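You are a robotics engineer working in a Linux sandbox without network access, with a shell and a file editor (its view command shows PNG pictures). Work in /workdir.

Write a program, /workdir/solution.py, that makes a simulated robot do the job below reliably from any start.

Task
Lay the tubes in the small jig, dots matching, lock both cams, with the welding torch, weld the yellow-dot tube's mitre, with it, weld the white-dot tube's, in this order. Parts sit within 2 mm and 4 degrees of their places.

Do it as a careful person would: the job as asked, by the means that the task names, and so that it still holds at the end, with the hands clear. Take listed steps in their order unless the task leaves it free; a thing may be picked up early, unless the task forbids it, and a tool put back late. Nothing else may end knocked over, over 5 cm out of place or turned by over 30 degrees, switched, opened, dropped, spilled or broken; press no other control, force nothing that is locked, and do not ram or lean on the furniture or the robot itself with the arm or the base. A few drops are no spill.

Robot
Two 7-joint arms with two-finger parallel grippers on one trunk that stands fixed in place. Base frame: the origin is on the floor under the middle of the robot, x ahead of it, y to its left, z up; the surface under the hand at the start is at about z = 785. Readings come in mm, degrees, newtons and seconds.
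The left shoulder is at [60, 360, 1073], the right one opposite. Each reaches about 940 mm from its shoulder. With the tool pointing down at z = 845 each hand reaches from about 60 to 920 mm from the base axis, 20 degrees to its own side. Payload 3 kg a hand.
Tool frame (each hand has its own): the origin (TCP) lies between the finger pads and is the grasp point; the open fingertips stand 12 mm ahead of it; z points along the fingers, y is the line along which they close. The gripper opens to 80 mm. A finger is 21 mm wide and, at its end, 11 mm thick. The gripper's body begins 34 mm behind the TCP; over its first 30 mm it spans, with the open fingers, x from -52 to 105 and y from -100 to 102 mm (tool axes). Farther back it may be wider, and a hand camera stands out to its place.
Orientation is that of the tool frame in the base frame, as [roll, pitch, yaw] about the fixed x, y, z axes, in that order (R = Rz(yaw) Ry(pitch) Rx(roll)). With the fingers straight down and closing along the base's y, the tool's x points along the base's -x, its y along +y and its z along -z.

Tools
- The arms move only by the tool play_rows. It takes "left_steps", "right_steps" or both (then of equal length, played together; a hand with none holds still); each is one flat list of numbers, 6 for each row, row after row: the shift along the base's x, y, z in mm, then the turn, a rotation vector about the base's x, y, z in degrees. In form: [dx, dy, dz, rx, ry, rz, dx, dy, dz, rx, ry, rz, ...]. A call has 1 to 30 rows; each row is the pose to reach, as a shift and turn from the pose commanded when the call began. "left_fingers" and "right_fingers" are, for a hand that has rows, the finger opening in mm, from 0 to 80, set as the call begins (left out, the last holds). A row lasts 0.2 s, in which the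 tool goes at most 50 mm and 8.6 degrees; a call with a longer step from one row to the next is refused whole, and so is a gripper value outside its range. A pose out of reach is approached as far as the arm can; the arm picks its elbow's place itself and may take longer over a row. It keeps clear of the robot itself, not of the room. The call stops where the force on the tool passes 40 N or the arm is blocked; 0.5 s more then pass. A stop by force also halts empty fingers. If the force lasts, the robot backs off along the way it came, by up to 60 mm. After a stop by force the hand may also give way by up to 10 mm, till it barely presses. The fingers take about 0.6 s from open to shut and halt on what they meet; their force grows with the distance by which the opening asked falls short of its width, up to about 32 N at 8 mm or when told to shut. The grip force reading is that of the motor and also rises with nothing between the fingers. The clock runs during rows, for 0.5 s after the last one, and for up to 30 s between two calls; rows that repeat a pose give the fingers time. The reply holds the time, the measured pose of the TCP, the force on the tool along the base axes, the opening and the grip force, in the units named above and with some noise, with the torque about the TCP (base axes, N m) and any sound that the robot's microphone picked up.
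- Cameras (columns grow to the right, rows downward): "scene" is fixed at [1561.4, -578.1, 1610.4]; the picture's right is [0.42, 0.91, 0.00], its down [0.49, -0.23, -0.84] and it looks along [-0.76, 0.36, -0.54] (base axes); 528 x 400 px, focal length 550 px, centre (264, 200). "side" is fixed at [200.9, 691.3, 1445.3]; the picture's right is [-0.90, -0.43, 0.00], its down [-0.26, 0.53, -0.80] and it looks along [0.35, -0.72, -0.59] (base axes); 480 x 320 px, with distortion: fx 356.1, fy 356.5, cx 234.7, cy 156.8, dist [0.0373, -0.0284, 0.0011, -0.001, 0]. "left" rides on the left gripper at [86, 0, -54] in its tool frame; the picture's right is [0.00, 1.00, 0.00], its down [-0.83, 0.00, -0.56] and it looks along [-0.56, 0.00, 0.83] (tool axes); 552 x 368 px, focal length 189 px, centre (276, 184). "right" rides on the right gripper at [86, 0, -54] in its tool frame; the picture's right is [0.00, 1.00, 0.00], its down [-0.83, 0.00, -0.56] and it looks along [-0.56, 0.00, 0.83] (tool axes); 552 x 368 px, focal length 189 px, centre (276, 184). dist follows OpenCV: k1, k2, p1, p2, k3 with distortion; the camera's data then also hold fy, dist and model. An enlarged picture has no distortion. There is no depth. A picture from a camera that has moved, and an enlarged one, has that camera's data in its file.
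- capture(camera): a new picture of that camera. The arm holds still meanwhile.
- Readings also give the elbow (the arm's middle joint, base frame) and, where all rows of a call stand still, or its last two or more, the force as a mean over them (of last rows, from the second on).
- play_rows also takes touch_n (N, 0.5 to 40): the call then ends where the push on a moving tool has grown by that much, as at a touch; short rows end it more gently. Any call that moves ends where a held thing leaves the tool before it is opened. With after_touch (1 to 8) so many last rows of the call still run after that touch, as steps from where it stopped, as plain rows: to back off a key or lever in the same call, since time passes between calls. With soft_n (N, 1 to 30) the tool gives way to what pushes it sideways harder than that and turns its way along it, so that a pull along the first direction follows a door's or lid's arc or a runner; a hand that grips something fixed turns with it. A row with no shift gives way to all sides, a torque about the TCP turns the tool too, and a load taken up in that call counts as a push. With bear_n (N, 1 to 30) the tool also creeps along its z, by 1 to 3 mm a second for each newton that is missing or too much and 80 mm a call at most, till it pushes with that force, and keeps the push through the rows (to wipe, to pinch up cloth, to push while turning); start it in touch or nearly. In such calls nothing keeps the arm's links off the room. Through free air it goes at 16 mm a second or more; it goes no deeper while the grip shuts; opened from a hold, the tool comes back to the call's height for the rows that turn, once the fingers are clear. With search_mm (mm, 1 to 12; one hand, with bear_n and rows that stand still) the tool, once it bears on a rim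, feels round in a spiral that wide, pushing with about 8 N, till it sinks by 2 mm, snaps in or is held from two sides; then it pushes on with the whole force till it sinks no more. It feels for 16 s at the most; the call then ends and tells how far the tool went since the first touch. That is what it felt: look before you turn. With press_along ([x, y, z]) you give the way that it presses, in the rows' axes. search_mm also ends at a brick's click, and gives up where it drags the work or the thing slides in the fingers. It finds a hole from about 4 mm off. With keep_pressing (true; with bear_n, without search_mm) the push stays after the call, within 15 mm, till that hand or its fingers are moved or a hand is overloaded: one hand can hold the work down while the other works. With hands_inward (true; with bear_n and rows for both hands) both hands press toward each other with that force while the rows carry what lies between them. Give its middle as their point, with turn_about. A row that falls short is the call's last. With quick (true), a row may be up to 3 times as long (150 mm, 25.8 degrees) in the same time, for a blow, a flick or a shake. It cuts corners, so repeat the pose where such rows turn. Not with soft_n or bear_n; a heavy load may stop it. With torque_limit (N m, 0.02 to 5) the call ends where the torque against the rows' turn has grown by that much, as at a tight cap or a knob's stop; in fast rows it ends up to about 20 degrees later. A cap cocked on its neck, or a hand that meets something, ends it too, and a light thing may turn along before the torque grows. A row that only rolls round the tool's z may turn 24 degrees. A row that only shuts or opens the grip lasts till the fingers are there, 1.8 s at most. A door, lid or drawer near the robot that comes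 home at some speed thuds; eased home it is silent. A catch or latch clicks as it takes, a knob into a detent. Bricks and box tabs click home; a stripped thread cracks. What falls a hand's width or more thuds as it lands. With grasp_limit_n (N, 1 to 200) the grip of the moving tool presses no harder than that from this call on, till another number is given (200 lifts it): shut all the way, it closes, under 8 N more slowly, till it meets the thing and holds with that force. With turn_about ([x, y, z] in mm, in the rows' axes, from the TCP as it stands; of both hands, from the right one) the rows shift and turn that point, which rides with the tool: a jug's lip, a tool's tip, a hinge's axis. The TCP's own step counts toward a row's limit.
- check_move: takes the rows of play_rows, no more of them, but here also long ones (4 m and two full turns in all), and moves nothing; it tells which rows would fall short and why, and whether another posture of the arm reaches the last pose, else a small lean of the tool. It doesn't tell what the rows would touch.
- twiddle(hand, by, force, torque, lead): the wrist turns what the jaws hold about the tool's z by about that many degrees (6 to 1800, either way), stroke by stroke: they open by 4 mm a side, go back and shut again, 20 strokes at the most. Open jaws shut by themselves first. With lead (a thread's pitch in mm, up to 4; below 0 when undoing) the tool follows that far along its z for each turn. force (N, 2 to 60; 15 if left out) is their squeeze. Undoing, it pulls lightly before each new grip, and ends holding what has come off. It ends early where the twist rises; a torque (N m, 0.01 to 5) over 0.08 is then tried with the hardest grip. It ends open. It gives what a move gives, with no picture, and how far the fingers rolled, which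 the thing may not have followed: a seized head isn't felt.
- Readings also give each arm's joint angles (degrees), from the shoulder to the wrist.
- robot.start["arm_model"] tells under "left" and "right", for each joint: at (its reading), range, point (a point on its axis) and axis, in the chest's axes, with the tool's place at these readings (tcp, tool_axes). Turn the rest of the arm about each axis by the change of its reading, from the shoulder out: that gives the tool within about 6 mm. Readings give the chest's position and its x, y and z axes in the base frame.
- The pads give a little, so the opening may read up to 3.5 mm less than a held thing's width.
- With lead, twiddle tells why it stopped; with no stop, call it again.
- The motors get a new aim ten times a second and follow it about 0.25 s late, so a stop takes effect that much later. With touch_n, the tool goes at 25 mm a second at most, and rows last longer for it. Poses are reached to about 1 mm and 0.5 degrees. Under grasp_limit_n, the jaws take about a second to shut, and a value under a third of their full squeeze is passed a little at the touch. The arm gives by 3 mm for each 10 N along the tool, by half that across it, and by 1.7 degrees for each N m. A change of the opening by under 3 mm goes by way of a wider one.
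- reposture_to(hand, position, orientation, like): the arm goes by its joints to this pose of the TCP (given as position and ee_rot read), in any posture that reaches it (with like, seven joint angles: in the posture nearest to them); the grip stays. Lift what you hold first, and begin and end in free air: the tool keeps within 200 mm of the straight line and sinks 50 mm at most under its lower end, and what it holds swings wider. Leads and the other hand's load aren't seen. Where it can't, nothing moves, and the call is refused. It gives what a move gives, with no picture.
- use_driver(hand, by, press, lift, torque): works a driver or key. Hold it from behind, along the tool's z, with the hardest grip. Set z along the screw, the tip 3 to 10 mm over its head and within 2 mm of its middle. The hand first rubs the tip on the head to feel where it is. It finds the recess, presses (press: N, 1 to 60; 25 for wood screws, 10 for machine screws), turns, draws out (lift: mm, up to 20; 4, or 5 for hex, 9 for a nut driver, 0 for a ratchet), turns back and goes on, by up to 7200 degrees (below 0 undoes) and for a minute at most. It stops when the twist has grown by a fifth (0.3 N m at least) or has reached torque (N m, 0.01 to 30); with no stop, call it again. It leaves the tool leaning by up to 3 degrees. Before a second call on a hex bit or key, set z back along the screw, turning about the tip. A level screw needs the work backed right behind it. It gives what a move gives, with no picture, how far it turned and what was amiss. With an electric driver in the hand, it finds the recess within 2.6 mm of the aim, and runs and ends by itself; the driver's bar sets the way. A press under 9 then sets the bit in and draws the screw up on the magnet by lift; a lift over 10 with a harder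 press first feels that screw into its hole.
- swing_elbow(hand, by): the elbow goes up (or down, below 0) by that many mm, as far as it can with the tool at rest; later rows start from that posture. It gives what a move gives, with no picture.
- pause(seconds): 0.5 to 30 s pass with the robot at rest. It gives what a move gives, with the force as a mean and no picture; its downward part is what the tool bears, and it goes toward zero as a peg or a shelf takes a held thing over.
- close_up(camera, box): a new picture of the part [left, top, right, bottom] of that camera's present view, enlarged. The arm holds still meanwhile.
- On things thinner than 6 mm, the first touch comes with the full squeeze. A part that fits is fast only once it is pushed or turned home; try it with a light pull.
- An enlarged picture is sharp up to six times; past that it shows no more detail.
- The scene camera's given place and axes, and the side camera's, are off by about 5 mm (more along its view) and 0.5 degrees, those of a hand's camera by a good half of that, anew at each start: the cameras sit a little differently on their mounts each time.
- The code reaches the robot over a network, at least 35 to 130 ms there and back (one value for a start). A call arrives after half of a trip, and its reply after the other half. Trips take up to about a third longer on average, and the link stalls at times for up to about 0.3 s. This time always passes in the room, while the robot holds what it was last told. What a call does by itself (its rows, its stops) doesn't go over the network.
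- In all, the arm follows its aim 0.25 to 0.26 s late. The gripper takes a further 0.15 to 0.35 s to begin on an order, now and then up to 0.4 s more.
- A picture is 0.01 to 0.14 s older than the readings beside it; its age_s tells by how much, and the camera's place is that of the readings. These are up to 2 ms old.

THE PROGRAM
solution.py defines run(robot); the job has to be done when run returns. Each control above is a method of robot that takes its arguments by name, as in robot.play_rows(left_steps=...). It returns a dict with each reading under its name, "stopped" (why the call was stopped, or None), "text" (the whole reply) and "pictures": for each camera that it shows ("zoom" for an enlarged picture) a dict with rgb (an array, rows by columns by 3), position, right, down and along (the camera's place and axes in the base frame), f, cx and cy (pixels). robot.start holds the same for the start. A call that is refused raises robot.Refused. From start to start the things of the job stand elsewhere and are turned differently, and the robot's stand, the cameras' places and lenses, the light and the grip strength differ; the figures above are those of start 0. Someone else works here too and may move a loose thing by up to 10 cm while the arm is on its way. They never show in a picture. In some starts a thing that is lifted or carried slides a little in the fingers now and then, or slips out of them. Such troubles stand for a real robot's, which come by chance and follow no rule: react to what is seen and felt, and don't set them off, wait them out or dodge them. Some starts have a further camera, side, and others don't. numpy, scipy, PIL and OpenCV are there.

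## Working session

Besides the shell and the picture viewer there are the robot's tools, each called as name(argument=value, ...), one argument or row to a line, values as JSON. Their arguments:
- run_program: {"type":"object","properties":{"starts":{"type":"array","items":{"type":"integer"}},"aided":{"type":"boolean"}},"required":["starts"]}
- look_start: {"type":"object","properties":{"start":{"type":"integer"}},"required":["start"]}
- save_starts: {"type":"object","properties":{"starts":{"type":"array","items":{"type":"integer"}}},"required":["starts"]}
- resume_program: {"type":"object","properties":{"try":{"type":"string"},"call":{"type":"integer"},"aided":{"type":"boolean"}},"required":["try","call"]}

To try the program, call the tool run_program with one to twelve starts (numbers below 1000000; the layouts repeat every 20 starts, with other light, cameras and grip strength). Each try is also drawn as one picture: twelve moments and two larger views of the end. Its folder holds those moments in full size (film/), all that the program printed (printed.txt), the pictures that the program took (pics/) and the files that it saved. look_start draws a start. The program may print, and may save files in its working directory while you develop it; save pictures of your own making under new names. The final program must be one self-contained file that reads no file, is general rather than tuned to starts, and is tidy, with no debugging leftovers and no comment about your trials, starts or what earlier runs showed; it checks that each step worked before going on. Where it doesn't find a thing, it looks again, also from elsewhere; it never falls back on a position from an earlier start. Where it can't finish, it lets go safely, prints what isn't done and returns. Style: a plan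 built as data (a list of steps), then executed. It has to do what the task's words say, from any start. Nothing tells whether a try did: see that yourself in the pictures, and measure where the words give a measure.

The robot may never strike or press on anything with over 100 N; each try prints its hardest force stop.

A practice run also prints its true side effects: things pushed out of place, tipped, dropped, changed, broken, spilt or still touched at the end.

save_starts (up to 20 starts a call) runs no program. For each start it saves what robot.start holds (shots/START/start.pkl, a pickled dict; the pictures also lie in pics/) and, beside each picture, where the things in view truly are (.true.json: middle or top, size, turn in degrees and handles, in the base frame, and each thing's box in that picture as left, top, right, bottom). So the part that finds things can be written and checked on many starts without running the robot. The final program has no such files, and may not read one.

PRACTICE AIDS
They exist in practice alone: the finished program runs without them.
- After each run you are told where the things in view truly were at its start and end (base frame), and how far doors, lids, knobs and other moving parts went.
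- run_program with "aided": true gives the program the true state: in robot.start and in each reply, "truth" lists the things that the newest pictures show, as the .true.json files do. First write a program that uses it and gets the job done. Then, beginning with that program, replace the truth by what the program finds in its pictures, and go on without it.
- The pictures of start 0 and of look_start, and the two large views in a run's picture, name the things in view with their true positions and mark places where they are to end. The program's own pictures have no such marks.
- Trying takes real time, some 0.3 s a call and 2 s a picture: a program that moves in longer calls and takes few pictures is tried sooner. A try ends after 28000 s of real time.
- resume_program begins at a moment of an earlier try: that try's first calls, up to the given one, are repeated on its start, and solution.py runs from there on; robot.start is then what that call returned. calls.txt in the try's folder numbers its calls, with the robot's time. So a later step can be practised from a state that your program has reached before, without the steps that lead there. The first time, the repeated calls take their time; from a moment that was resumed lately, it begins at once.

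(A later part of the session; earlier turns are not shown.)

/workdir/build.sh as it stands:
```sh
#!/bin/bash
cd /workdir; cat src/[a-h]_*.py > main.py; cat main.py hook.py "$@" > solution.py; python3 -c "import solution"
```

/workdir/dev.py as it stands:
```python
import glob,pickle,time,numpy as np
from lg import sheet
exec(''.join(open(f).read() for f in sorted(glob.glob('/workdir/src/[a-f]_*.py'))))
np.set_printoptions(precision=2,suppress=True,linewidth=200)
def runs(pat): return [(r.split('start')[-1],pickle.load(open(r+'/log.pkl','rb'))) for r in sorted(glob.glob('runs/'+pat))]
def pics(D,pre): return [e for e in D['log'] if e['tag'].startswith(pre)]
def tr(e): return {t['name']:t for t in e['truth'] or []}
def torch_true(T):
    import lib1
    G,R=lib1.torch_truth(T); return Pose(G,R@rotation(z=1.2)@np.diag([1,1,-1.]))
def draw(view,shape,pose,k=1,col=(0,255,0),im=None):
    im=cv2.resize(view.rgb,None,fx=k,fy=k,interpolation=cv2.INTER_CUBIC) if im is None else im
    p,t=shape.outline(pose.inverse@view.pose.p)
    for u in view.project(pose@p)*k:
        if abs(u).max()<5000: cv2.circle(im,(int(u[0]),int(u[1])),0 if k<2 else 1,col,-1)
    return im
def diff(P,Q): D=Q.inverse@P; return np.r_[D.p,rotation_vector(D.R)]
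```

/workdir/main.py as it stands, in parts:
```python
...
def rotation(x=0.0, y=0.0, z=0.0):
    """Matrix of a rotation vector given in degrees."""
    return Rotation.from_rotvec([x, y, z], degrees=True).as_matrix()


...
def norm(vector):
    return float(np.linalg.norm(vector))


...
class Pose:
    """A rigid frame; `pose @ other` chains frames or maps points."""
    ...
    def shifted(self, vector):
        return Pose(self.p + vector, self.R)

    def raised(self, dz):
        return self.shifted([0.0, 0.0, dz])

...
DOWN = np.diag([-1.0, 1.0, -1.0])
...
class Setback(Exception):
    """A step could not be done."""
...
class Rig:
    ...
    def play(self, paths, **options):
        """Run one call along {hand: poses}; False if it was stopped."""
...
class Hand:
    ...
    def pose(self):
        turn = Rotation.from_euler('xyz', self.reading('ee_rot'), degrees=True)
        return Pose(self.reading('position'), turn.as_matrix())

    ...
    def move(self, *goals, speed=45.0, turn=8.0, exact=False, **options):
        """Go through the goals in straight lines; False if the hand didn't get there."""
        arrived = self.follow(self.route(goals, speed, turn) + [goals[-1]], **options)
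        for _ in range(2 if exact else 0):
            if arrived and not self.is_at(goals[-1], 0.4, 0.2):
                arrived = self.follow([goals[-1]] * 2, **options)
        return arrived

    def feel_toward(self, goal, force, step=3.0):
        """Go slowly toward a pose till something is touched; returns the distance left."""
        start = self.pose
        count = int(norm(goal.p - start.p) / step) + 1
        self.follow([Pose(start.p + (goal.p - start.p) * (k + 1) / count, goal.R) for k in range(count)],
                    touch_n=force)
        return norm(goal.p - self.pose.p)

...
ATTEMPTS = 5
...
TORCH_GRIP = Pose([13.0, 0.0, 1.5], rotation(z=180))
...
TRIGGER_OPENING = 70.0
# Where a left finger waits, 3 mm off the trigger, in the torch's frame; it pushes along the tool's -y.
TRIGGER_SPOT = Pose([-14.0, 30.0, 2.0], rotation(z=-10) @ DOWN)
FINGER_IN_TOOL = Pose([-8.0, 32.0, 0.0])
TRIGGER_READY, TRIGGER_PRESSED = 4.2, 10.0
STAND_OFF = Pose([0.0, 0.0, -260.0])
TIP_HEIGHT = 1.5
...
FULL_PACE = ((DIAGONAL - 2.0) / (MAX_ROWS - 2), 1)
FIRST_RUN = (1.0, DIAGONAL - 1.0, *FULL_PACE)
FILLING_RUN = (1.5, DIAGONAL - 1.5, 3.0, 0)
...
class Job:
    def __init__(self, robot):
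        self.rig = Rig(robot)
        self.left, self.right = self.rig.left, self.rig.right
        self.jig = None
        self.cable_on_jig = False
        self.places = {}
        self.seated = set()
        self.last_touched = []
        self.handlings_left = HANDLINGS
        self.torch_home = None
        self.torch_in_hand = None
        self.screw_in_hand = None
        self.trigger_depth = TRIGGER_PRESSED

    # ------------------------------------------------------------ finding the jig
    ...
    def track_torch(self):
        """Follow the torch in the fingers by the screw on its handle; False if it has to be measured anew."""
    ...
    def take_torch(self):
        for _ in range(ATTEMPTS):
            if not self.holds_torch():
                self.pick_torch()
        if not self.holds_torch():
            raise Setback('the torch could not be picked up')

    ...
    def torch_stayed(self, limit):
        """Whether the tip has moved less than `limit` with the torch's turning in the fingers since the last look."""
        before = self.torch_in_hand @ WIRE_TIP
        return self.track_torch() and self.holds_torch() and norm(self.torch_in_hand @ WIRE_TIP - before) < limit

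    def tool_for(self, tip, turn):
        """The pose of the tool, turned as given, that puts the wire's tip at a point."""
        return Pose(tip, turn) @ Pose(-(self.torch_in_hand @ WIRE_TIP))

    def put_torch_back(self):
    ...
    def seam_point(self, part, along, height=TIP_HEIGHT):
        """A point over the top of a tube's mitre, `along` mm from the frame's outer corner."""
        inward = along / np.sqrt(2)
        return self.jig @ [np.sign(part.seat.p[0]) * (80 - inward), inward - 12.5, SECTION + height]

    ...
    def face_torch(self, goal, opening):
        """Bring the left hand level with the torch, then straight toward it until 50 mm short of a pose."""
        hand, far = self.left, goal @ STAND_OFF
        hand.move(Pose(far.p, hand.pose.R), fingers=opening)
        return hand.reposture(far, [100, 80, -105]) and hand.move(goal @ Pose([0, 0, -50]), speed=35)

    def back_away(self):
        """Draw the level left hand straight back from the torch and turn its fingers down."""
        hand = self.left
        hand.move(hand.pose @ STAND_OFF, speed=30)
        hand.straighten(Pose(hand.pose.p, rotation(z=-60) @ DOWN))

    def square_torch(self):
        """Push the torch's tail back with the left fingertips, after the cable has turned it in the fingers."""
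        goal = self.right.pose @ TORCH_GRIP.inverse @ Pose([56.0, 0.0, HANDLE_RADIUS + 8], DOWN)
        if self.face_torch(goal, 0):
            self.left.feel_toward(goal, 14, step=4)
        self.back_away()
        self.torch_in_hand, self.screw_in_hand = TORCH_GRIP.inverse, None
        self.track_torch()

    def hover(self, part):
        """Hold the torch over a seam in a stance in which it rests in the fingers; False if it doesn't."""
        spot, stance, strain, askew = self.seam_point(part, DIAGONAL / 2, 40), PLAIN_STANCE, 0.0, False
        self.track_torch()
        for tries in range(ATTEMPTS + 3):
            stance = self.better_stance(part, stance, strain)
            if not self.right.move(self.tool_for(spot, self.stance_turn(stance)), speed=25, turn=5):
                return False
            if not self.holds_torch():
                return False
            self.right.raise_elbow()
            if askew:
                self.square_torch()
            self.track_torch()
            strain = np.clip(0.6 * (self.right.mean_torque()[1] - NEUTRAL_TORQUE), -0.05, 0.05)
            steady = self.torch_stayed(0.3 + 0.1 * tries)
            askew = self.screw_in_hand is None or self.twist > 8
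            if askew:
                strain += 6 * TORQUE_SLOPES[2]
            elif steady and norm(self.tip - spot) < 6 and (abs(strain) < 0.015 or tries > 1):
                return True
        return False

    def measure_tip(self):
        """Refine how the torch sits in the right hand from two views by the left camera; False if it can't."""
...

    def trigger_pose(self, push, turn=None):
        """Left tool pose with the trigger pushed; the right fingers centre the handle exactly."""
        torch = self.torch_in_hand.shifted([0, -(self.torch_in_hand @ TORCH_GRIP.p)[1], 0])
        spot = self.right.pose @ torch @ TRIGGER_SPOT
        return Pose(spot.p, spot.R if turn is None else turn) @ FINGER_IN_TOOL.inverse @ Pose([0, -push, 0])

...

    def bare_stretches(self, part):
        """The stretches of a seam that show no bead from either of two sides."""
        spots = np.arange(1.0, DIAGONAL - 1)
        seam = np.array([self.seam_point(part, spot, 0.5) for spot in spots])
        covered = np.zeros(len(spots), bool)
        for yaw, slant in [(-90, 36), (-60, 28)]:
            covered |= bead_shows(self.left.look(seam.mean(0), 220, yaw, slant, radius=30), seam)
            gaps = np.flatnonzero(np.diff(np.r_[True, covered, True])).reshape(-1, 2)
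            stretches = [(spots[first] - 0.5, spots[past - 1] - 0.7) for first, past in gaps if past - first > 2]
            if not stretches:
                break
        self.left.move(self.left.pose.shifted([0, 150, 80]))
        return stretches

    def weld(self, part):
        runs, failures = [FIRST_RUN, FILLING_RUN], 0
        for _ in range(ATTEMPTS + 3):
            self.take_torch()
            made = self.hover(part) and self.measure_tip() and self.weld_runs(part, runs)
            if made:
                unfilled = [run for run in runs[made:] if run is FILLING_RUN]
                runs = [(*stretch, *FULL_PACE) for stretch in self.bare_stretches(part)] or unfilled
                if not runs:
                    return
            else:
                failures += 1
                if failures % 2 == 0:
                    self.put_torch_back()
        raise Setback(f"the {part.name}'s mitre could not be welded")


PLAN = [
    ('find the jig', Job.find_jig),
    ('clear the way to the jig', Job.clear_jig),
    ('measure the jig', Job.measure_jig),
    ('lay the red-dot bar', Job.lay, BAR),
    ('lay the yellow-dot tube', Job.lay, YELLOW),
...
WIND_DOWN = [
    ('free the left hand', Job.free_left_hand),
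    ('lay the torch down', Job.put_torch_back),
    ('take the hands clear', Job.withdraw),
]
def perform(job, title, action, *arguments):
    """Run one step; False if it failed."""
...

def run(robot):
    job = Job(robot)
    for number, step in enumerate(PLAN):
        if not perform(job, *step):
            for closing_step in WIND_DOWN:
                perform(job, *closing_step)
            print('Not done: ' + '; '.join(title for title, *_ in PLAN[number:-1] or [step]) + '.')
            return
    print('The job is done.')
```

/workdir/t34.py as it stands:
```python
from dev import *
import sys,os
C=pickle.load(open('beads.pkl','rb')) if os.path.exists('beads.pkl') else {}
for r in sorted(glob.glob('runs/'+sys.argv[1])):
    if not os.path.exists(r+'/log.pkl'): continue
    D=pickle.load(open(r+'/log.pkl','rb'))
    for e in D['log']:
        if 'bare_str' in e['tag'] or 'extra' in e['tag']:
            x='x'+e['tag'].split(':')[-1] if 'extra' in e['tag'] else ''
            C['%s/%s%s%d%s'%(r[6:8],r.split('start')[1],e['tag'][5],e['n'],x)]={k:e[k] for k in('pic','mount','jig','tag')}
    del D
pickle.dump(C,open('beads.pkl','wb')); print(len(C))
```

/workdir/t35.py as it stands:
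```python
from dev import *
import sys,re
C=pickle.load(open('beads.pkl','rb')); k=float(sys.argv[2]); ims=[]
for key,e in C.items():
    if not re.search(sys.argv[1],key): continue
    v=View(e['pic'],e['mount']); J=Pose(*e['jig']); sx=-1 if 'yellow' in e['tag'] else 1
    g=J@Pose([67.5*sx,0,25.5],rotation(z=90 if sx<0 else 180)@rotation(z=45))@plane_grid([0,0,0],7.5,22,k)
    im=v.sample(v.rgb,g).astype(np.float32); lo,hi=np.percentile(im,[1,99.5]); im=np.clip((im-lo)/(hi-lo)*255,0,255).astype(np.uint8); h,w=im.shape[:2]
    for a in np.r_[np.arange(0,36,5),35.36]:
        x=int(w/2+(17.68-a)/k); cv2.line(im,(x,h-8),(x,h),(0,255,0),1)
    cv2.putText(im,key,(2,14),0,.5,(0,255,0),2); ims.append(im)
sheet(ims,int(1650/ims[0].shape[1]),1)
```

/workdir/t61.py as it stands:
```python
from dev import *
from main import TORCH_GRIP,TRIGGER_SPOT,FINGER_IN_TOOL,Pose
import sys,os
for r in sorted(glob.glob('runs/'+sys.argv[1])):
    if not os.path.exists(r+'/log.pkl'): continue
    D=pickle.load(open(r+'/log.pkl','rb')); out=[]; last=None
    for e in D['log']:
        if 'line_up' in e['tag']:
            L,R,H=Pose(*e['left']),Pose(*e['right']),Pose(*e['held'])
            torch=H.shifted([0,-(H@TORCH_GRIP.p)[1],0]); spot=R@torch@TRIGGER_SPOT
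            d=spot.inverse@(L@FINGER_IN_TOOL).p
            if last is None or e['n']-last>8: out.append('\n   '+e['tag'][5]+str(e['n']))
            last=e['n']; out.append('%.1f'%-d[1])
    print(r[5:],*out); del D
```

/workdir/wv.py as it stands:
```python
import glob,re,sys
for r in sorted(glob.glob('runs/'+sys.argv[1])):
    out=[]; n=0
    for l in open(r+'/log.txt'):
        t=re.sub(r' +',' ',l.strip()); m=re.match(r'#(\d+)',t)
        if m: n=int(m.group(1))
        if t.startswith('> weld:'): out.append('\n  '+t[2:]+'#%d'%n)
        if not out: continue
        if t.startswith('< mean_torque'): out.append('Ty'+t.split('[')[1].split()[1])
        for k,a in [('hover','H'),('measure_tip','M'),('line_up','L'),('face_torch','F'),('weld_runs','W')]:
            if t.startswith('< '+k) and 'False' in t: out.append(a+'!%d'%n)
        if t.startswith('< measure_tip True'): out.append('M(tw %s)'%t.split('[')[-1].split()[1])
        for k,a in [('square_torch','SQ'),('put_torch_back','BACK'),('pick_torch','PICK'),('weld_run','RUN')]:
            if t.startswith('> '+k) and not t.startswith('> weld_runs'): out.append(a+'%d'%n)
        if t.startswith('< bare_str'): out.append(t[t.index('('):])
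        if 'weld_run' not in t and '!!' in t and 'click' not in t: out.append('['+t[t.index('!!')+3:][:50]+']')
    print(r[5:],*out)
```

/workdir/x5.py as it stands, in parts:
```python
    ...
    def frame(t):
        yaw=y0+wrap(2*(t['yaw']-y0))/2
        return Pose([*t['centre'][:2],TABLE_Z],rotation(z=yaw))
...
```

View /workdir/v/m.png

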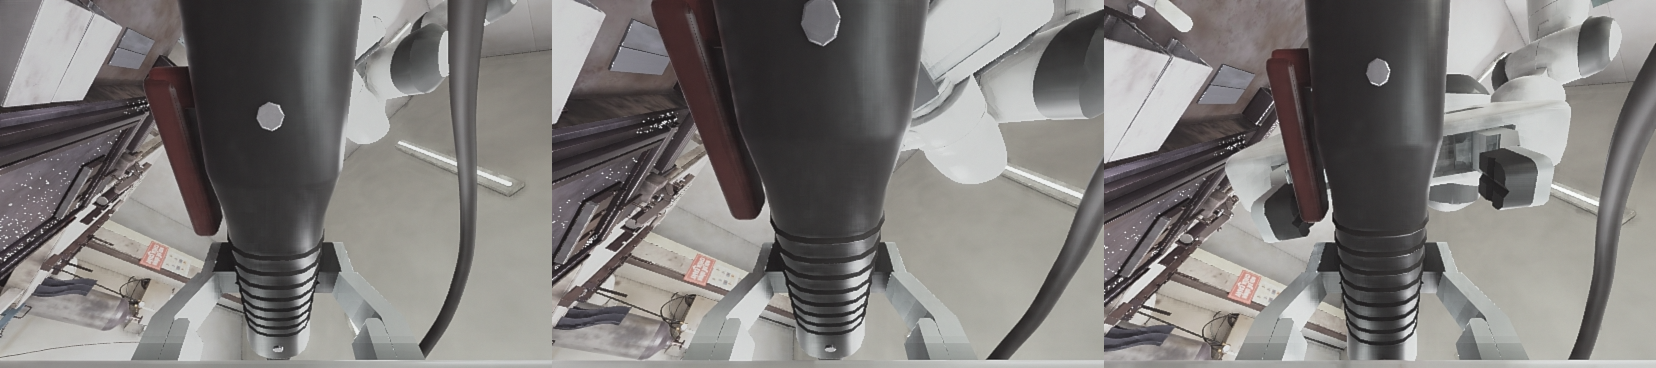

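```bash
cd /workdir && cp -r src old/src_069 && python3 - <<'E'
p='src/h_job.py'; s=open(p).read()
def rep(a,b):
    global s
    assert s.count(a)==1,(s.count(a),a)
    s=s.replace(a,b)
rep('''# Where a left finger waits, 3 mm off the trigger, in the torch's frame; it pushes along the tool's -y.
TRIGGER_SPOT = Pose([-14.0, 30.0, 2.0], rotation(z=-10) @ DOWN)
''','''# Where a left finger waits in the torch's frame: 3 mm off the trigger, as a light touch strikes the arc.
TRIGGER_SPOT = Pose([-14.0, 29.0, 2.0], rotation(z=-10) @ DOWN)
''')
rep('''TRIGGER_READY, TRIGGER_PRESSED = 4.2, 10.0
''','''# The finger's push along its tool's -y, and how far the wire's tip gives way to it in the jig's frame.
TRIGGER_STROKE = 9.0
TRIGGER_GIVE = np.array([-1.4, 0.0, 0.5])
''')
rep('''        self.trigger_depth = TRIGGER_PRESSED
''','''        self.trigger_stroke = TRIGGER_STROKE
        self.left_over = []
''')
rep('''            if askew:
                self.square_torch()
            self.track_torch()
''','''            if askew and not self.square_torch():
                return False
            self.track_torch()
''')
rep('''        """Push the torch's tail back with the left fingertips, after the cable has turned it in the fingers."""
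''','''        """Push the torch's tail back after the cable has turned it in the fingers; False if its screw stays hidden."""
''')
rep('''        self.torch_in_hand, self.screw_in_hand = TORCH_GRIP.inverse, None
        self.track_torch()
''','''        self.torch_in_hand, self.screw_in_hand = TORCH_GRIP.inverse, None
        self.track_torch()
        return self.screw_in_hand is not None
''')
a=s.index('    def trigger_pose(self'); b=s.index('    def bare_stretches')
s=s[:a]+'''    def trigger_pose(self, turn=None):
        """Left tool pose with a finger waiting at the trigger; the right fingers centre the handle exactly."""
        torch = self.torch_in_hand.shifted([0, -(self.torch_in_hand @ TORCH_GRIP.p)[1], 0])
        spot = self.right.pose @ torch @ TRIGGER_SPOT
        return Pose(spot.p, spot.R if turn is None else turn) @ FINGER_IN_TOOL.inverse

    def guide_torch(self, shifts, waiting, pushes):
        """Shift both hands together, the left one from its waiting pose and pushing as far as listed."""
        left = [waiting.shifted(shift) @ Pose([0, -push, 0]) for push, shift in zip(pushes, shifts)]
        return self.rig.play({self.right: [self.right.pose.shifted(shift) for shift in shifts], self.left: left})

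    def line_up(self, part, along):
        """Bring the tip to a spot of the seam, arriving in the direction of travel as the joints stick a little."""
        spot = self.seam_point(part, along) - self.jig.R @ TRIGGER_GIVE
        run_up = self.seam_point(part, 6) - self.seam_point(part, 0)
        for tolerance in (0.0, 0.6, 0.7, 0.8, 1.0, 1.2, 1.5):
            if not self.torch_stayed(2.0):
                return False
            miss = spot - self.tip
            if norm(miss * [1, 1, 0.4]) < tolerance:
                return True
            shifts = [*np.linspace(np.zeros(3), miss - run_up, int(min(norm(miss) / 3, 20)) + 3)[1:],
                      *np.linspace(miss - run_up, miss, 7)[1:]]
            if not self.guide_torch(shifts, self.trigger_pose(self.left.pose.R), [0.0] * len(shifts)):
                return False
        return False

    def weld_run(self, part, start, end, step, rests):
        """One pull of the trigger along a stretch of a seam; the stroke is lengthened if the trigger didn't click.

        The finger stays where it lies on the trigger, since moving it across would turn the torch.
        """
        spots = [start] * rests + [*np.linspace(start, end, round((end - start) / step) + 1)[1:]] + [end] * rests
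        shifts = [self.seam_point(part, spot) - self.seam_point(part, start) for spot in spots]
        pushes = [self.trigger_stroke + 2] + [self.trigger_stroke] * (len(spots) - 2) + [-1.0]
        self.guide_torch(shifts, self.left.pose, pushes)
        if 'click' not in self.rig.readings['text']:
            self.trigger_stroke += 0.8

    def weld_runs(self, part, runs):
        """Bring a left finger to the trigger and make the runs as far as the torch stays put; returns how many."""
        near, made = self.tool_for(self.seam_point(part, runs[0][0], 12), self.right.pose.R), 0
        if self.right.move(near, speed=10, touch_n=5):
            waiting = self.trigger_pose() @ Pose([0, 1, 0])
            if self.face_torch(waiting, TRIGGER_OPENING) and self.left.feel_toward(waiting, 5, step=5) < 5:
                while made < len(runs) and self.line_up(part, runs[made][0]):
                    self.weld_run(part, *runs[made])
                    made += 1
                self.left.move(self.left.pose @ Pose([0, 3, 0]))
            self.back_away()
        self.right.move(self.right.pose.raised(30), self.right.pose.shifted([0, -170, 50]), speed=20)
        return made

'''+s[b:]
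a=s.index('    def weld(self, part):'); b=s.index('PLAN = [')
s=s[:a]+'''    def weld(self, part):
        runs, rounds, failures = [FIRST_RUN, FILLING_RUN], 0, 0
        for _ in range(ATTEMPTS + 5):
            self.take_torch()
            made = self.hover(part) and self.measure_tip() and self.weld_runs(part, runs)
            if not made:
                failures += 1
                if failures % 2 == 0 or self.screw_in_hand is None:
                    self.put_torch_back()
                continue
            rounds += 1
            bare = self.bare_stretches(part)
            runs = [(*stretch, *FULL_PACE) for stretch in bare] or [run for run in runs[made:] if run is FILLING_RUN]
            if not runs:
                return
            if bare and rounds > 2 and sum(end - start for start, end in bare) < 5:
                self.left_over.append(f"close a short gap in the bead on the {part.name}'s mitre")
                return
        raise Setback('no full bead came about')


'''+s[b:]
a=s.index('def run(robot):')
s=s[:a]+'''def run(robot):
    job = Job(robot)
    for number, step in enumerate(PLAN):
        if not perform(job, *step):
            for closing_step in WIND_DOWN:
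                perform(job, *closing_step)
            job.left_over += [title for title, *_ in PLAN[number:-1] or [step]]
            break
    print('Not done: ' + '; '.join(job.left_over) + '.' if job.left_over else 'The job is done.')
'''
open(p,'w').write(s)
E
grep -n "TRIGGER_READY\|trigger_depth\|TRIGGER_PRESSED" src/*.py hook.py; ./build.sh; awk 'length>120' main.py; python3 -c "import main"; sed -i 's/(H@TORCH_GRIP.p)\[1\],0\]); spot=R@torch@TRIGGER_SPOT/(H@TORCH_GRIP.p)[1],0]); spot=R@torch@TRIGGER_SPOT/' t61.py
```

```text
(no output)
```

run_program(
  starts=[284,309,301,283,286,290,277,278],
)

```text
start 284: the program ran to its end; ended at 497 s after 304 calls; force stops 0; side effects: none; picture: runs/072_start284/film.png
truly, at the start (base frame, mm): mitred bar middle [610.0, 421.0, 797.0], turned -41.0 degrees; yellow-dot tube middle [625.0, 266.0, 797.0], turned 2.0 degrees; white-dot tube middle [672.0, 313.0, 797.0], turned -2.0 degrees; welding torch middle [644.0, -360.0, 801.0], turned -6.0 degrees; torch cable middle [710.0, -282.0, 824.0]; torch trigger middle [656.0, -341.0, 801.0], turned to -0.0 degrees (shut 0.0, open 8.0); yellow cam lever middle [610.0, 60.0, 811.0], turned to 90.0 degrees (shut 0.0, open 90.0); angle bracket middle [837.0, -50.0, 804.0], turned -90.0 degrees; white cam lever middle [720.0, 60.0, 811.0], turned to 90.0 degrees (shut 0.0, open 90.0); fillet base plate middle [820.0, -50.0, 787.0], turned -90.0 degrees; gas nozzle middle [518.0, -470.0, 800.0], turned -6.0 degrees; butt joint plate middle [814.0, 390.0, 787.0], turned -90.0 degrees; near clamp arm middle [1019.0, -281.0, 900.0], turned to 1.3 degrees (shut 0.0, open 85.0)
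truly, at the end (base frame, mm): mitred bar middle [665.0, -88.0, 807.0], turned -90.0 degrees; yellow-dot tube middle [598.0, -30.0, 807.0], turned -90.0 degrees; white-dot tube middle [732.0, -30.0, 807.0], turned -90.0 degrees; welding torch middle [649.0, -361.0, 798.0], turned -6.0 degrees; gas nozzle middle [521.0, -470.0, 795.0], turned -6.0 degrees; torch trigger middle [661.0, -343.0, 800.0], turned to -0.0 degrees (shut 0.0, open 8.0); torch cable middle [687.0, -304.0, 823.0]; butt joint plate middle [814.0, 390.0, 787.0], turned -90.0 degrees; butt joint plate middle [866.0, 390.0, 787.0], turned -90.0 degrees; box section offcut middle [880.0, 592.0, 812.0], turned 0.0 degrees; yellow cam lever middle [598.0, 72.0, 811.0], turned to 0.0 degrees (shut 0.0, open 90.0)
truly, parts that move: torch trigger turns from 0 (shut) to 8 (open) degrees: -0 at the start, -0 to -0 on the way, -0 at the end; yellow cam lever turns from 0 (shut) to 90 (open) degrees: 90 at the start, 0 to 90 on the way, 0 at the end; white cam lever turns from 0 (shut) to 90 (open) degrees: 90 at the start, -0 to 90 on the way, -0 at the end; near clamp arm turns from 0 (shut) to 85 (open) degrees: 1.3 at the start, 1.3 to 1.3 on the way, 1.3 at the end; near clamp handle turns from 0 (shut) to 60 (open) degrees: -0 at the start, -0 to -0 on the way, -0 at the end; first ram pusher slides from 0 (shut) to 25 (open) mm: 21.7 at the start, 21.7 to 21.7 on the way, 21.7 at the end
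The job is done.

start 309: the program ran to its end; ended at 995 s after 568 calls; force stops 0; side effects: none; picture: runs/072_start309/film.png
truly, at the start (base frame, mm): mitred bar middle [649.0, 206.0, 797.0], turned -90.0 degrees; yellow-dot tube middle [624.0, 283.0, 797.0], turned -11.0 degrees; white-dot tube middle [627.0, 400.0, 797.0], turned 8.0 degrees; welding torch middle [643.0, -355.0, 801.0], turned -5.0 degrees; torch cable middle [717.0, -277.0, 824.0]; torch trigger middle [655.0, -336.0, 801.0], turned to -0.0 degrees (shut 0.0, open 8.0); yellow cam lever middle [610.0, 60.0, 811.0], turned to 90.0 degrees (shut 0.0, open 90.0); white cam lever middle [720.0, 60.0, 811.0], turned to 90.0 degrees (shut 0.0, open 90.0); angle bracket middle [837.0, -50.0, 804.0], turned -90.0 degrees; fillet base plate middle [820.0, -50.0, 787.0], turned -90.0 degrees; gas nozzle middle [518.0, -467.0, 800.0], turned -5.0 degrees
truly, at the end (base frame, mm): mitred bar middle [665.0, -87.0, 807.0], turned -90.0 degrees; yellow-dot tube middle [598.0, -30.0, 807.0], turned -90.0 degrees; white-dot tube middle [732.0, -30.0, 807.0], turned -90.0 degrees; welding torch middle [641.0, -364.0, 800.0], turned -4.0 degrees; gas nozzle middle [514.0, -475.0, 803.0], turned -4.0 degrees; torch trigger middle [652.0, -345.0, 802.0], turned to -0.0 degrees (shut 0.0, open 8.0); torch cable middle [744.0, -270.0, 822.0]; butt joint plate middle [814.0, 390.0, 787.0], turned -90.0 degrees; butt joint plate middle [866.0, 390.0, 787.0], turned -90.0 degrees; yellow cam lever middle [598.0, 72.0, 811.0], turned to 3.1 degrees (shut 0.0, open 90.0); box section offcut middle [880.0, 592.0, 812.0], turned 0.0 degrees
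truly, parts that move: torch trigger turns from 0 (shut) to 8 (open) degrees: -0 at the start, -0 to -0 on the way, -0 at the end; yellow cam lever turns from 0 (shut) to 90 (open) degrees: 90 at the start, 3.1 to 90 on the way, 3.1 at the end; white cam lever turns from 0 (shut) to 90 (open) degrees: 90 at the start, -0 to 90 on the way, 0 at the end; near clamp arm turns from 0 (shut) to 85 (open) degrees: 1.3 at the start, 1.3 to 1.3 on the way, 1.3 at the end; near clamp handle turns from 0 (shut) to 60 (open) degrees: -0 at the start, -0 to -0 on the way, -0 at the end; first ram pusher slides from 0 (shut) to 25 (open) mm: 21.7 at the start, 21.7 to 21.7 on the way, 21.7 at the end
The job is done.

start 301: the program ran to its end; ended at 515 s after 290 calls; force stops 0; side effects: none; picture: runs/072_start301/film.png
truly, at the start (base frame, mm): mitred bar middle [435.0, 112.0, 797.0], turned -89.0 degrees; yellow-dot tube middle [464.0, 188.0, 797.0], turned -10.0 degrees; white-dot tube middle [350.0, 308.0, 797.0], turned 63.0 degrees; welding torch middle [436.0, -430.0, 800.0], turned -3.0 degrees; white cam lever middle [520.0, 10.0, 811.0], turned to 90.0 degrees (shut 0.0, open 90.0); angle bracket middle [637.0, -100.0, 804.0], turned -90.0 degrees; fillet base plate middle [620.0, -100.0, 787.0], turned -90.0 degrees; butt joint plate middle [614.0, 340.0, 787.0], turned -90.0 degrees; channel offcut middle [660.0, 106.0, 810.0], turned -92.0 degrees; yellow cam lever middle [410.0, 10.0, 811.0], turned to 90.0 degrees (shut 0.0, open 90.0); butt joint plate middle [666.0, 340.0, 787.0], turned -90.0 degrees; channel offcut middle [660.0, 29.0, 810.0], turned -90.0 degrees; torch cable middle [531.0, -333.0, 822.0]; near frame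 rail middle [795.0, -58.0, 869.0], turned -90.0 degrees; box section offcut middle [680.0, 542.0, 812.0], turned 0.0 degrees; near clamp arm middle [819.0, -331.0, 900.0], turned to 1.3 degrees (shut 0.0, open 85.0)
truly, at the end (base frame, mm): mitred bar middle [465.0, -138.0, 807.0], turned -90.0 degrees; yellow-dot tube middle [398.0, -80.0, 807.0], turned -90.0 degrees; white-dot tube middle [532.0, -80.0, 807.0], turned -90.0 degrees; welding torch middle [435.0, -432.0, 799.0], turned -3.0 degrees; torch cable middle [527.0, -339.0, 824.0]; torch trigger middle [446.0, -413.0, 800.0], turned to -0.0 degrees (shut 0.0, open 8.0); butt joint plate middle [614.0, 340.0, 787.0], turned -90.0 degrees; box section offcut middle [680.0, 542.0, 812.0], turned 0.0 degrees; butt joint plate middle [666.0, 340.0, 787.0], turned -90.0 degrees; first ram pusher middle [802.0, -516.0, 877.0], slid to 21.7 (shut 0.0, open 25.0); near clamp arm middle [819.0, -331.0, 900.0], turned to 1.3 degrees (shut 0.0, open 85.0); square tube middle [814.0, 511.0, 865.0], turned 0.0 degrees; near clamp handle middle [851.0, -331.0, 950.0], turned to -0.0 degrees (shut 0.0, open 60.0); square tube middle [817.0, 533.0, 865.0], turned 0.0 degrees; square tube middle [820.0, 554.0, 865.0], turned 0.0 degrees; gas nozzle middle [314.0, -548.0, 796.0], turned -3.0 degrees
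truly, parts that move: white cam lever turns from 0 (shut) to 90 (open) degrees: 90 at the start, -0 to 90 on the way, -0 at the end; yellow cam lever turns from 0 (shut) to 90 (open) degrees: 90 at the start, -0 to 90 on the way, -0 at the end; near clamp arm turns from 0 (shut) to 85 (open) degrees: 1.3 at the start, 1.3 to 1.3 on the way, 1.3 at the end; torch trigger turns from 0 (shut) to 8 (open) degrees: -0 at the start, -0 to -0 on the way, -0 at the end; near clamp handle turns from 0 (shut) to 60 (open) degrees: -0 at the start, -0 to -0 on the way, -0 at the end; first ram pusher slides from 0 (shut) to 25 (open) mm: 21.7 at the start, 21.7 to 21.7 on the way, 21.7 at the end
The job is done.

start 283: the program ran to its end; ended at 597 s after 330 calls; force stops 0; side effects: none; picture: runs/072_start283/film.png
truly, at the start (base frame, mm): mitred bar middle [680.0, 133.0, 797.0], turned -114.0 degrees; yellow-dot tube middle [576.0, 53.0, 797.0], turned -177.0 degrees; white-dot tube middle [631.0, 307.0, 797.0], turned -77.0 degrees; welding torch middle [641.0, -416.0, 801.0], turned -4.0 degrees; yellow cam lever middle [610.0, -40.0, 811.0], turned to 90.0 degrees (shut 0.0, open 90.0); white cam lever middle [720.0, -40.0, 811.0], turned to 90.0 degrees (shut 0.0, open 90.0); torch trigger middle [652.0, -396.0, 802.0], turned to -0.0 degrees (shut 0.0, open 8.0); angle bracket middle [837.0, -150.0, 804.0], turned -90.0 degrees; fillet base plate middle [820.0, -150.0, 787.0], turned -90.0 degrees
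truly, at the end (base frame, mm): mitred bar middle [665.0, -188.0, 807.0], turned -90.0 degrees; yellow-dot tube middle [598.0, -130.0, 807.0], turned -90.0 degrees; white-dot tube middle [732.0, -130.0, 807.0], turned -90.0 degrees; welding torch middle [644.0, -417.0, 802.0], turned -2.0 degrees; gas nozzle middle [526.0, -536.0, 802.0], turned -2.0 degrees; torch trigger middle [655.0, -397.0, 802.0], turned to -0.0 degrees (shut 0.0, open 8.0); butt joint plate middle [814.0, 290.0, 787.0], turned -90.0 degrees; box section offcut middle [880.0, 492.0, 812.0], turned 0.0 degrees; butt joint plate middle [866.0, 290.0, 787.0], turned -90.0 degrees
truly, parts that move: yellow cam lever turns from 0 (shut) to 90 (open) degrees: 90 at the start, 0.7 to 90 on the way, 0.7 at the end; white cam lever turns from 0 (shut) to 90 (open) degrees: 90 at the start, -0 to 90 on the way, -0 at the end; torch trigger turns from 0 (shut) to 8 (open) degrees: -0 at the start, -0 to -0 on the way, -0 at the end; near clamp arm turns from 0 (shut) to 85 (open) degrees: 1.3 at the start, 1.3 to 1.3 on the way, 1.3 at the end; near clamp handle turns from 0 (shut) to 60 (open) degrees: -0 at the start, -0 to -0 on the way, -0 at the end; first ram pusher slides from 0 (shut) to 25 (open) mm: 21.7 at the start, 21.7 to 21.7 on the way, 21.7 at the end
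The job is done.

start 286: the program ran to its end; ended at 505 s after 308 calls; force stops 0; side effects: none; picture: runs/072_start286/film.png
truly, at the start (base frame, mm): mitred bar middle [616.0, 75.0, 797.0], turned -74.0 degrees; yellow-dot tube middle [667.0, 165.0, 797.0], turned 17.0 degrees; white-dot tube middle [632.0, 292.0, 797.0], turned -43.0 degrees; welding torch middle [627.0, -468.0, 801.0], turned 0.0 degrees; yellow cam lever middle [610.0, -40.0, 811.0], turned to 90.0 degrees (shut 0.0, open 90.0); white cam lever middle [720.0, -40.0, 811.0], turned to 90.0 degrees (shut 0.0, open 90.0); torch trigger middle [636.0, -448.0, 802.0], turned to -0.0 degrees (shut 0.0, open 8.0); angle bracket middle [837.0, -150.0, 804.0], turned -90.0 degrees; fillet base plate middle [820.0, -150.0, 787.0], turned -90.0 degrees; butt joint plate middle [814.0, 290.0, 787.0], turned -90.0 degrees
truly, at the end (base frame, mm): mitred bar middle [665.0, -188.0, 807.0], turned -90.0 degrees; yellow-dot tube middle [597.0, -130.0, 807.0], turned -90.0 degrees; white-dot tube middle [732.0, -130.0, 807.0], turned -90.0 degrees; welding torch middle [626.0, -471.0, 802.0], turned 4.0 degrees; torch trigger middle [634.0, -451.0, 802.0], turned to -0.0 degrees (shut 0.0, open 8.0); gas nozzle middle [520.0, -602.0, 802.0], turned 4.0 degrees; butt joint plate middle [814.0, 290.0, 787.0], turned -90.0 degrees; box section offcut middle [880.0, 492.0, 812.0], turned 0.0 degrees; butt joint plate middle [866.0, 290.0, 787.0], turned -90.0 degrees
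truly, parts that move: yellow cam lever turns from 0 (shut) to 90 (open) degrees: 90 at the start, 1.1 to 90 on the way, 1.1 at the end; white cam lever turns from 0 (shut) to 90 (open) degrees: 90 at the start, 0.8 to 90 on the way, 0.8 at the end; torch trigger turns from 0 (shut) to 8 (open) degrees: -0 at the start, -0 to -0 on the way, -0 at the end; near clamp arm turns from 0 (shut) to 85 (open) degrees: 1.3 at the start, 1.3 to 1.3 on the way, 1.3 at the end; near clamp handle turns from 0 (shut) to 60 (open) degrees: -0 at the start, -0 to -0 on the way, -0 at the end; first ram pusher slides from 0 (shut) to 25 (open) mm: 21.7 at the start, 21.7 to 21.7 on the way, 21.7 at the end
The job is done.

start 290: the program ran to its end; ended at 481 s after 290 calls; force stops 0; side effects: none; picture: runs/072_start290/film.png
truly, at the start (base frame, mm): mitred bar middle [603.0, 272.0, 797.0], turned 104.0 degrees; yellow-dot tube middle [582.0, 437.0, 797.0], turned -164.0 degrees; white-dot tube middle [591.0, 357.0, 797.0], turned -170.0 degrees; welding torch middle [631.0, -312.0, 802.0], turned 3.0 degrees; yellow cam lever middle [610.0, 110.0, 811.0], turned to 90.0 degrees (shut 0.0, open 90.0); torch trigger middle [640.0, -292.0, 802.0], turned to -0.0 degrees (shut 0.0, open 8.0); white cam lever middle [720.0, 110.0, 811.0], turned to 90.0 degrees (shut 0.0, open 90.0); angle bracket middle [837.0, 0.0, 804.0], turned -90.0 degrees; fillet base plate middle [820.0, 0.0, 787.0], turned -90.0 degrees
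truly, at the end (base frame, mm): mitred bar middle [665.0, -38.0, 807.0], turned -90.0 degrees; yellow-dot tube middle [598.0, 20.0, 807.0], turned -90.0 degrees; white-dot tube middle [732.0, 20.0, 807.0], turned -90.0 degrees; welding torch middle [629.0, -316.0, 802.0], turned 6.0 degrees; gas nozzle middle [528.0, -451.0, 802.0], turned 6.0 degrees; torch trigger middle [636.0, -296.0, 802.0], turned to -0.0 degrees (shut 0.0, open 8.0); butt joint plate middle [814.0, 440.0, 787.0], turned -90.0 degrees; yellow cam lever middle [598.0, 122.0, 811.0], turned to 0.0 degrees (shut 0.0, open 90.0); butt joint plate middle [866.0, 440.0, 787.0], turned -90.0 degrees; earth magnet middle [540.0, -813.0, 816.0], turned -90.0 degrees; white cam lever middle [733.0, 122.0, 811.0], turned to -0.0 degrees (shut 0.0, open 90.0); wire speed dial middle [766.0, -824.0, 1004.0], turned to 120.0 degrees (shut 0.0, open 240.0); tube offcut middle [888.0, -570.0, 800.0], turned -35.0 degrees
truly, parts that move: yellow cam lever turns from 0 (shut) to 90 (open) degrees: 90 at the start, -0 to 90 on the way, 0 at the end; torch trigger turns from 0 (shut) to 8 (open) degrees: -0 at the start, -0 to -0 on the way, -0 at the end; white cam lever turns from 0 (shut) to 90 (open) degrees: 90 at the start, 0 to 90 on the way, -0 at the end; near clamp arm turns from 0 (shut) to 85 (open) degrees: 1.3 at the start, 1.3 to 1.3 on the way, 1.3 at the end; near clamp handle turns from 0 (shut) to 60 (open) degrees: -0 at the start, -0 to -0 on the way, -0 at the end; wire speed dial turns from 0 (shut) to 240 (open) degrees: 120 at the start, 120 to 120 on the way, 120 at the end; first ram pusher slides from 0 (shut) to 25 (open) mm: 21.7 at the start, 21.7 to 21.7 on the way, 21.7 at the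 end
The job is done.

start 277: the program ran to its end; ended at 648 s after 349 calls; force stops 0; side effects: none; picture: runs/072_start277/film.png
truly, at the start (base frame, mm): mitred bar middle [505.0, 98.0, 797.0], turned -82.0 degrees; yellow-dot tube middle [491.0, 266.0, 797.0], turned 175.0 degrees; white-dot tube middle [581.0, 184.0, 797.0], turned -165.0 degrees; welding torch middle [487.0, -435.0, 801.0], turned -1.0 degrees; butt joint plate middle [664.0, 290.0, 787.0], turned -90.0 degrees; yellow cam lever middle [460.0, -40.0, 811.0], turned to 90.0 degrees (shut 0.0, open 90.0); white cam lever middle [570.0, -40.0, 811.0], turned to 90.0 degrees (shut 0.0, open 90.0); butt joint plate middle [716.0, 290.0, 787.0], turned -90.0 degrees; angle bracket middle [687.0, -150.0, 804.0], turned -90.0 degrees; box section offcut middle [730.0, 492.0, 812.0], turned 0.0 degrees; fillet base plate middle [670.0, -150.0, 787.0], turned -90.0 degrees; torch trigger middle [497.0, -415.0, 801.0], turned to -0.0 degrees (shut 0.0, open 8.0); square tube middle [864.0, 462.0, 865.0], turned 0.0 degrees; square tube middle [867.0, 483.0, 865.0], turned 0.0 degrees; channel offcut middle [710.0, -21.0, 810.0], turned -90.0 degrees; square tube middle [870.0, 504.0, 865.0], turned 0.0 degrees
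truly, at the end (base frame, mm): mitred bar middle [515.0, -188.0, 807.0], turned -90.0 degrees; yellow-dot tube middle [448.0, -130.0, 807.0], turned -90.0 degrees; white-dot tube middle [582.0, -130.0, 807.0], turned -90.0 degrees; welding torch middle [485.0, -441.0, 802.0], turned 3.0 degrees; torch trigger middle [493.0, -420.0, 802.0], turned to -0.0 degrees (shut 0.0, open 8.0); box section offcut middle [730.0, 492.0, 812.0], turned 0.0 degrees; butt joint plate middle [664.0, 290.0, 787.0], turned -90.0 degrees; gas nozzle middle [378.0, -570.0, 801.0], turned 3.0 degrees; butt joint plate middle [716.0, 290.0, 787.0], turned -90.0 degrees; torch cable middle [835.0, -434.0, 858.0]; near clamp arm middle [869.0, -381.0, 900.0], turned to 1.3 degrees (shut 0.0, open 85.0); square tube middle [864.0, 462.0, 865.0], turned 0.0 degrees; near clamp handle middle [901.0, -381.0, 950.0], turned to -0.0 degrees (shut 0.0, open 60.0); square tube middle [867.0, 483.0, 865.0], turned 0.0 degrees; first ram pusher middle [852.0, -566.0, 877.0], slid to 21.7 (shut 0.0, open 25.0); square tube middle [870.0, 504.0, 865.0], turned 0.0 degrees
truly, parts that move: yellow cam lever turns from 0 (shut) to 90 (open) degrees: 90 at the start, 0.4 to 90 on the way, 0.4 at the end; white cam lever turns from 0 (shut) to 90 (open) degrees: 90 at the start, 1.7 to 90 on the way, 1.7 at the end; torch trigger turns from 0 (shut) to 8 (open) degrees: -0 at the start, -0 to -0 on the way, -0 at the end; near clamp arm turns from 0 (shut) to 85 (open) degrees: 1.3 at the start, 1.3 to 1.3 on the way, 1.3 at the end; near clamp handle turns from 0 (shut) to 60 (open) degrees: -0 at the start, -0 to -0 on the way, -0 at the end; first ram pusher slides from 0 (shut) to 25 (open) mm: 21.7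 at the start, 21.7 to 21.7 on the way, 21.7 at the end
The job is done.

start 278: the program ran to its end; ended at 478 s after 266 calls; force stops 0; side effects: none; picture: runs/072_start278/film.png
truly, at the start (base frame, mm): mitred bar middle [538.0, 238.0, 797.0], turned -99.0 degrees; yellow-dot tube middle [559.0, 307.0, 797.0], turned 4.0 degrees; white-dot tube middle [510.0, 414.0, 797.0], turned 170.0 degrees; welding torch middle [539.0, -290.0, 802.0], turned -2.0 degrees; torch trigger middle [549.0, -271.0, 802.0], turned to -0.0 degrees (shut 0.0, open 8.0); near clamp arm middle [919.0, -231.0, 900.0], turned to 1.3 degrees (shut 0.0, open 85.0); angle bracket middle [737.0, 0.0, 804.0], turned -90.0 degrees; near clamp handle middle [951.0, -231.0, 950.0], turned to -0.0 degrees (shut 0.0, open 60.0); fillet base plate middle [720.0, 0.0, 787.0], turned -90.0 degrees; torch cable middle [895.0, -297.0, 857.0]; near frame rail middle [896.0, 42.0, 869.0], turned -90.0 degrees; white cam lever middle [620.0, 110.0, 811.0], turned to 90.0 degrees (shut 0.0, open 90.0); channel offcut middle [760.0, 129.0, 810.0], turned -90.0 degrees; yellow cam lever middle [510.0, 110.0, 811.0], turned to 90.0 degrees (shut 0.0, open 90.0); first ram pusher middle [902.0, -416.0, 877.0], slid to 21.7 (shut 0.0, open 25.0); butt joint plate middle [714.0, 440.0, 787.0], turned -90.0 degrees
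truly, at the end (base frame, mm): mitred bar middle [565.0, -38.0, 807.0], turned -90.0 degrees; yellow-dot tube middle [498.0, 20.0, 807.0], turned -90.0 degrees; white-dot tube middle [632.0, 20.0, 807.0], turned -90.0 degrees; welding torch middle [544.0, -292.0, 802.0], turned 2.0 degrees; gas nozzle middle [434.0, -419.0, 801.0], turned 2.0 degrees; torch trigger middle [553.0, -272.0, 802.0], turned to -0.0 degrees (shut 0.0, open 8.0); butt joint plate middle [714.0, 440.0, 787.0], turned -90.0 degrees; butt joint plate middle [766.0, 440.0, 787.0], turned -90.0 degrees; tube offcut middle [788.0, -570.0, 800.0], turned -35.0 degrees; box section offcut middle [780.0, 642.0, 812.0], turned 0.0 degrees; channel offcut middle [760.0, 206.0, 810.0], turned -92.0 degrees; yellow cam lever middle [498.0, 122.0, 811.0], turned to 0.3 degrees (shut 0.0, open 90.0); first ram pusher middle [902.0, -416.0, 877.0], slid to 21.7 (shut 0.0, open 25.0); tube offcut middle [785.0, -640.0, 800.0], turned -25.0 degrees; wire speed dial middle [666.0, -824.0, 1004.0], turned to 120.0 degrees (shut 0.0, open 240.0); white cam lever middle [632.0, 122.0, 811.0], turned to 0.3 degrees (shut 0.0, open 90.0)
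truly, parts that move: torch trigger turns from 0 (shut) to 8 (open) degrees: -0 at the start, -0 to -0 on the way, -0 at the end; near clamp arm turns from 0 (shut) to 85 (open) degrees: 1.3 at the start, 1.3 to 1.3 on the way, 1.3 at the end; near clamp handle turns from 0 (shut) to 60 (open) degrees: -0 at the start, -0 to -0 on the way, -0 at the end; white cam lever turns from 0 (shut) to 90 (open) degrees: 90 at the start, 0.3 to 90 on the way, 0.3 at the end; yellow cam lever turns from 0 (shut) to 90 (open) degrees: 90 at the start, 0.3 to 90 on the way, 0.3 at the end; first ram pusher slides from 0 (shut) to 25 (open) mm: 21.7 at the start, 21.7 to 21.7 on the way, 21.7 at the end; wire speed dial turns from 0 (shut) to 240 (open) degrees: 120 at the start, 120 to 120 on the way, 120 at the end; wire feed button slides from 0 (shut) to 3 (open) mm: -0 at the start, -0 to -0 on the way, -0 at the end
The job is done.
```

```bash
cd /workdir; python3 t34.py '072*'; python3 t35.py '^72' 0.11; python3 wv.py '072*' | fold -w 230; python3 t61.py '072*' | tr -d '\n' | sed 's/072_/\n/g; s/  */ /g'
```

```text
248
072_start277 
  weld:yellow#220 Ty-0.07 Ty-0.03 M(tw -0.5) RUN268 RUN274 () 
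  weld:white#284 Ty-0.02 M(tw -0.6) RUN318 RUN327 () BACK337
072_start278 
  weld:yellow#140 Ty-0.04 M(tw 2.1) RUN177 RUN183 () 
  weld:white#193 Ty-0. Ty-0.06 M(tw 1.9) RUN235 RUN244 () BACK254
072_start283 
  weld:yellow#195 Ty-0.09 Ty-0.05 M(tw 2.5) RUN237 RUN246 () 
  weld:white#256 Ty-0.07 M(tw 1.) RUN293 RUN308 () BACK318
072_start284 
  weld:yellow#148 Ty-0.01 Ty-0. Ty-0.01 M(tw 9.8) RUN204 RUN210 () 
  weld:white#220 Ty0.03 Ty0.01 Ty0.03 M(tw 9.7) RUN276 RUN282 () BACK292
072_start286 
  weld:yellow#155 Ty-0.02 Ty-0.04 Ty-0.05 M(tw -3.1) RUN211 RUN217 () 
  weld:white#227 Ty-0.01 Ty-0.01 Ty-0.02 M(tw -3.2) RUN280 RUN286 () BACK296 [stopped in row 26 (right hand): the force on the t]
072_start290 
  weld:yellow#142 Ty-0.02 Ty-0.04 M(tw 0.5) RUN184 RUN193 () 
  weld:white#203 Ty-0.02 Ty-0.01 Ty-0.02 M(tw -0.) RUN262 RUN268 () BACK278
072_start301 
  weld:yellow#158 Ty-0.06 M(tw 3.6) RUN189 RUN204 () 
  weld:white#214 Ty-0.07 Ty-0.06 M(tw 3.7) RUN259 RUN268 () BACK278
072_start309 
  weld:yellow#242 Ty0.11 Ty0.08 Ty0.1 M!285 Ty0.1 Ty0.09 Ty0.1 M(tw -2.8) L!335 BACK340 [stopped in row 21 (right hand): the force on the t] PICK347 Ty0.03 SQ374 Ty-0. Ty-0.01 M(tw -5.7) RUN422 L!428 () Ty-0.03 M(tw -5.9) RUN468 (
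) 
  weld:white#478 Ty-0.01 Ty0.01 Ty0.02 M(tw -6.2) RUN537 RUN546 () BACK556

start277 y259 -3.1 0.1 1.9 0.3 -1.4 -0.4 w312 -1.1 0.0 0.5 0.4 -0.9 1.2
start278 y168 -0.6 0.5 -0.1 0.2 -1.2 0.4 w232 -1.1 -0.2 -1.2 0.8 -0.1
start283 y234 -2.1 1.0 -0.8 -0.0 -0.0 w284 -2.6 0.2 -0.7 1.0 0.6 -0.9 0.4 1.0 -1.1
start284 y198 -0.5 -0.4 0.1 -2.1 0.7 w270 -3.2 -0.8 1.4 -0.2 0.4
start286 y205 -1.8 0.1 -0.5 -0.5 0.0 w277 -0.6 -0.9 -1.0 -0.1
start290 y181 -0.8 -0.3 -1.3 1.0 -0.8 w253 -1.2 -0.6 0.8 -0.3 -0.7 -0.5
start301 y186 -0.4 0.8 -0.3 -0.3 0.5 -0.2 -0.0 w253 -0.8 0.6 -0.1 -1.5 -1.1 1.6
start309 y335 -2.2 y419 -1.3 0.3 -0.3 -1.7 y465 -2.6 -0.5 w528 -1.2 -0.1 1.3 -0.2 -1.3 -0.6 0.4
```

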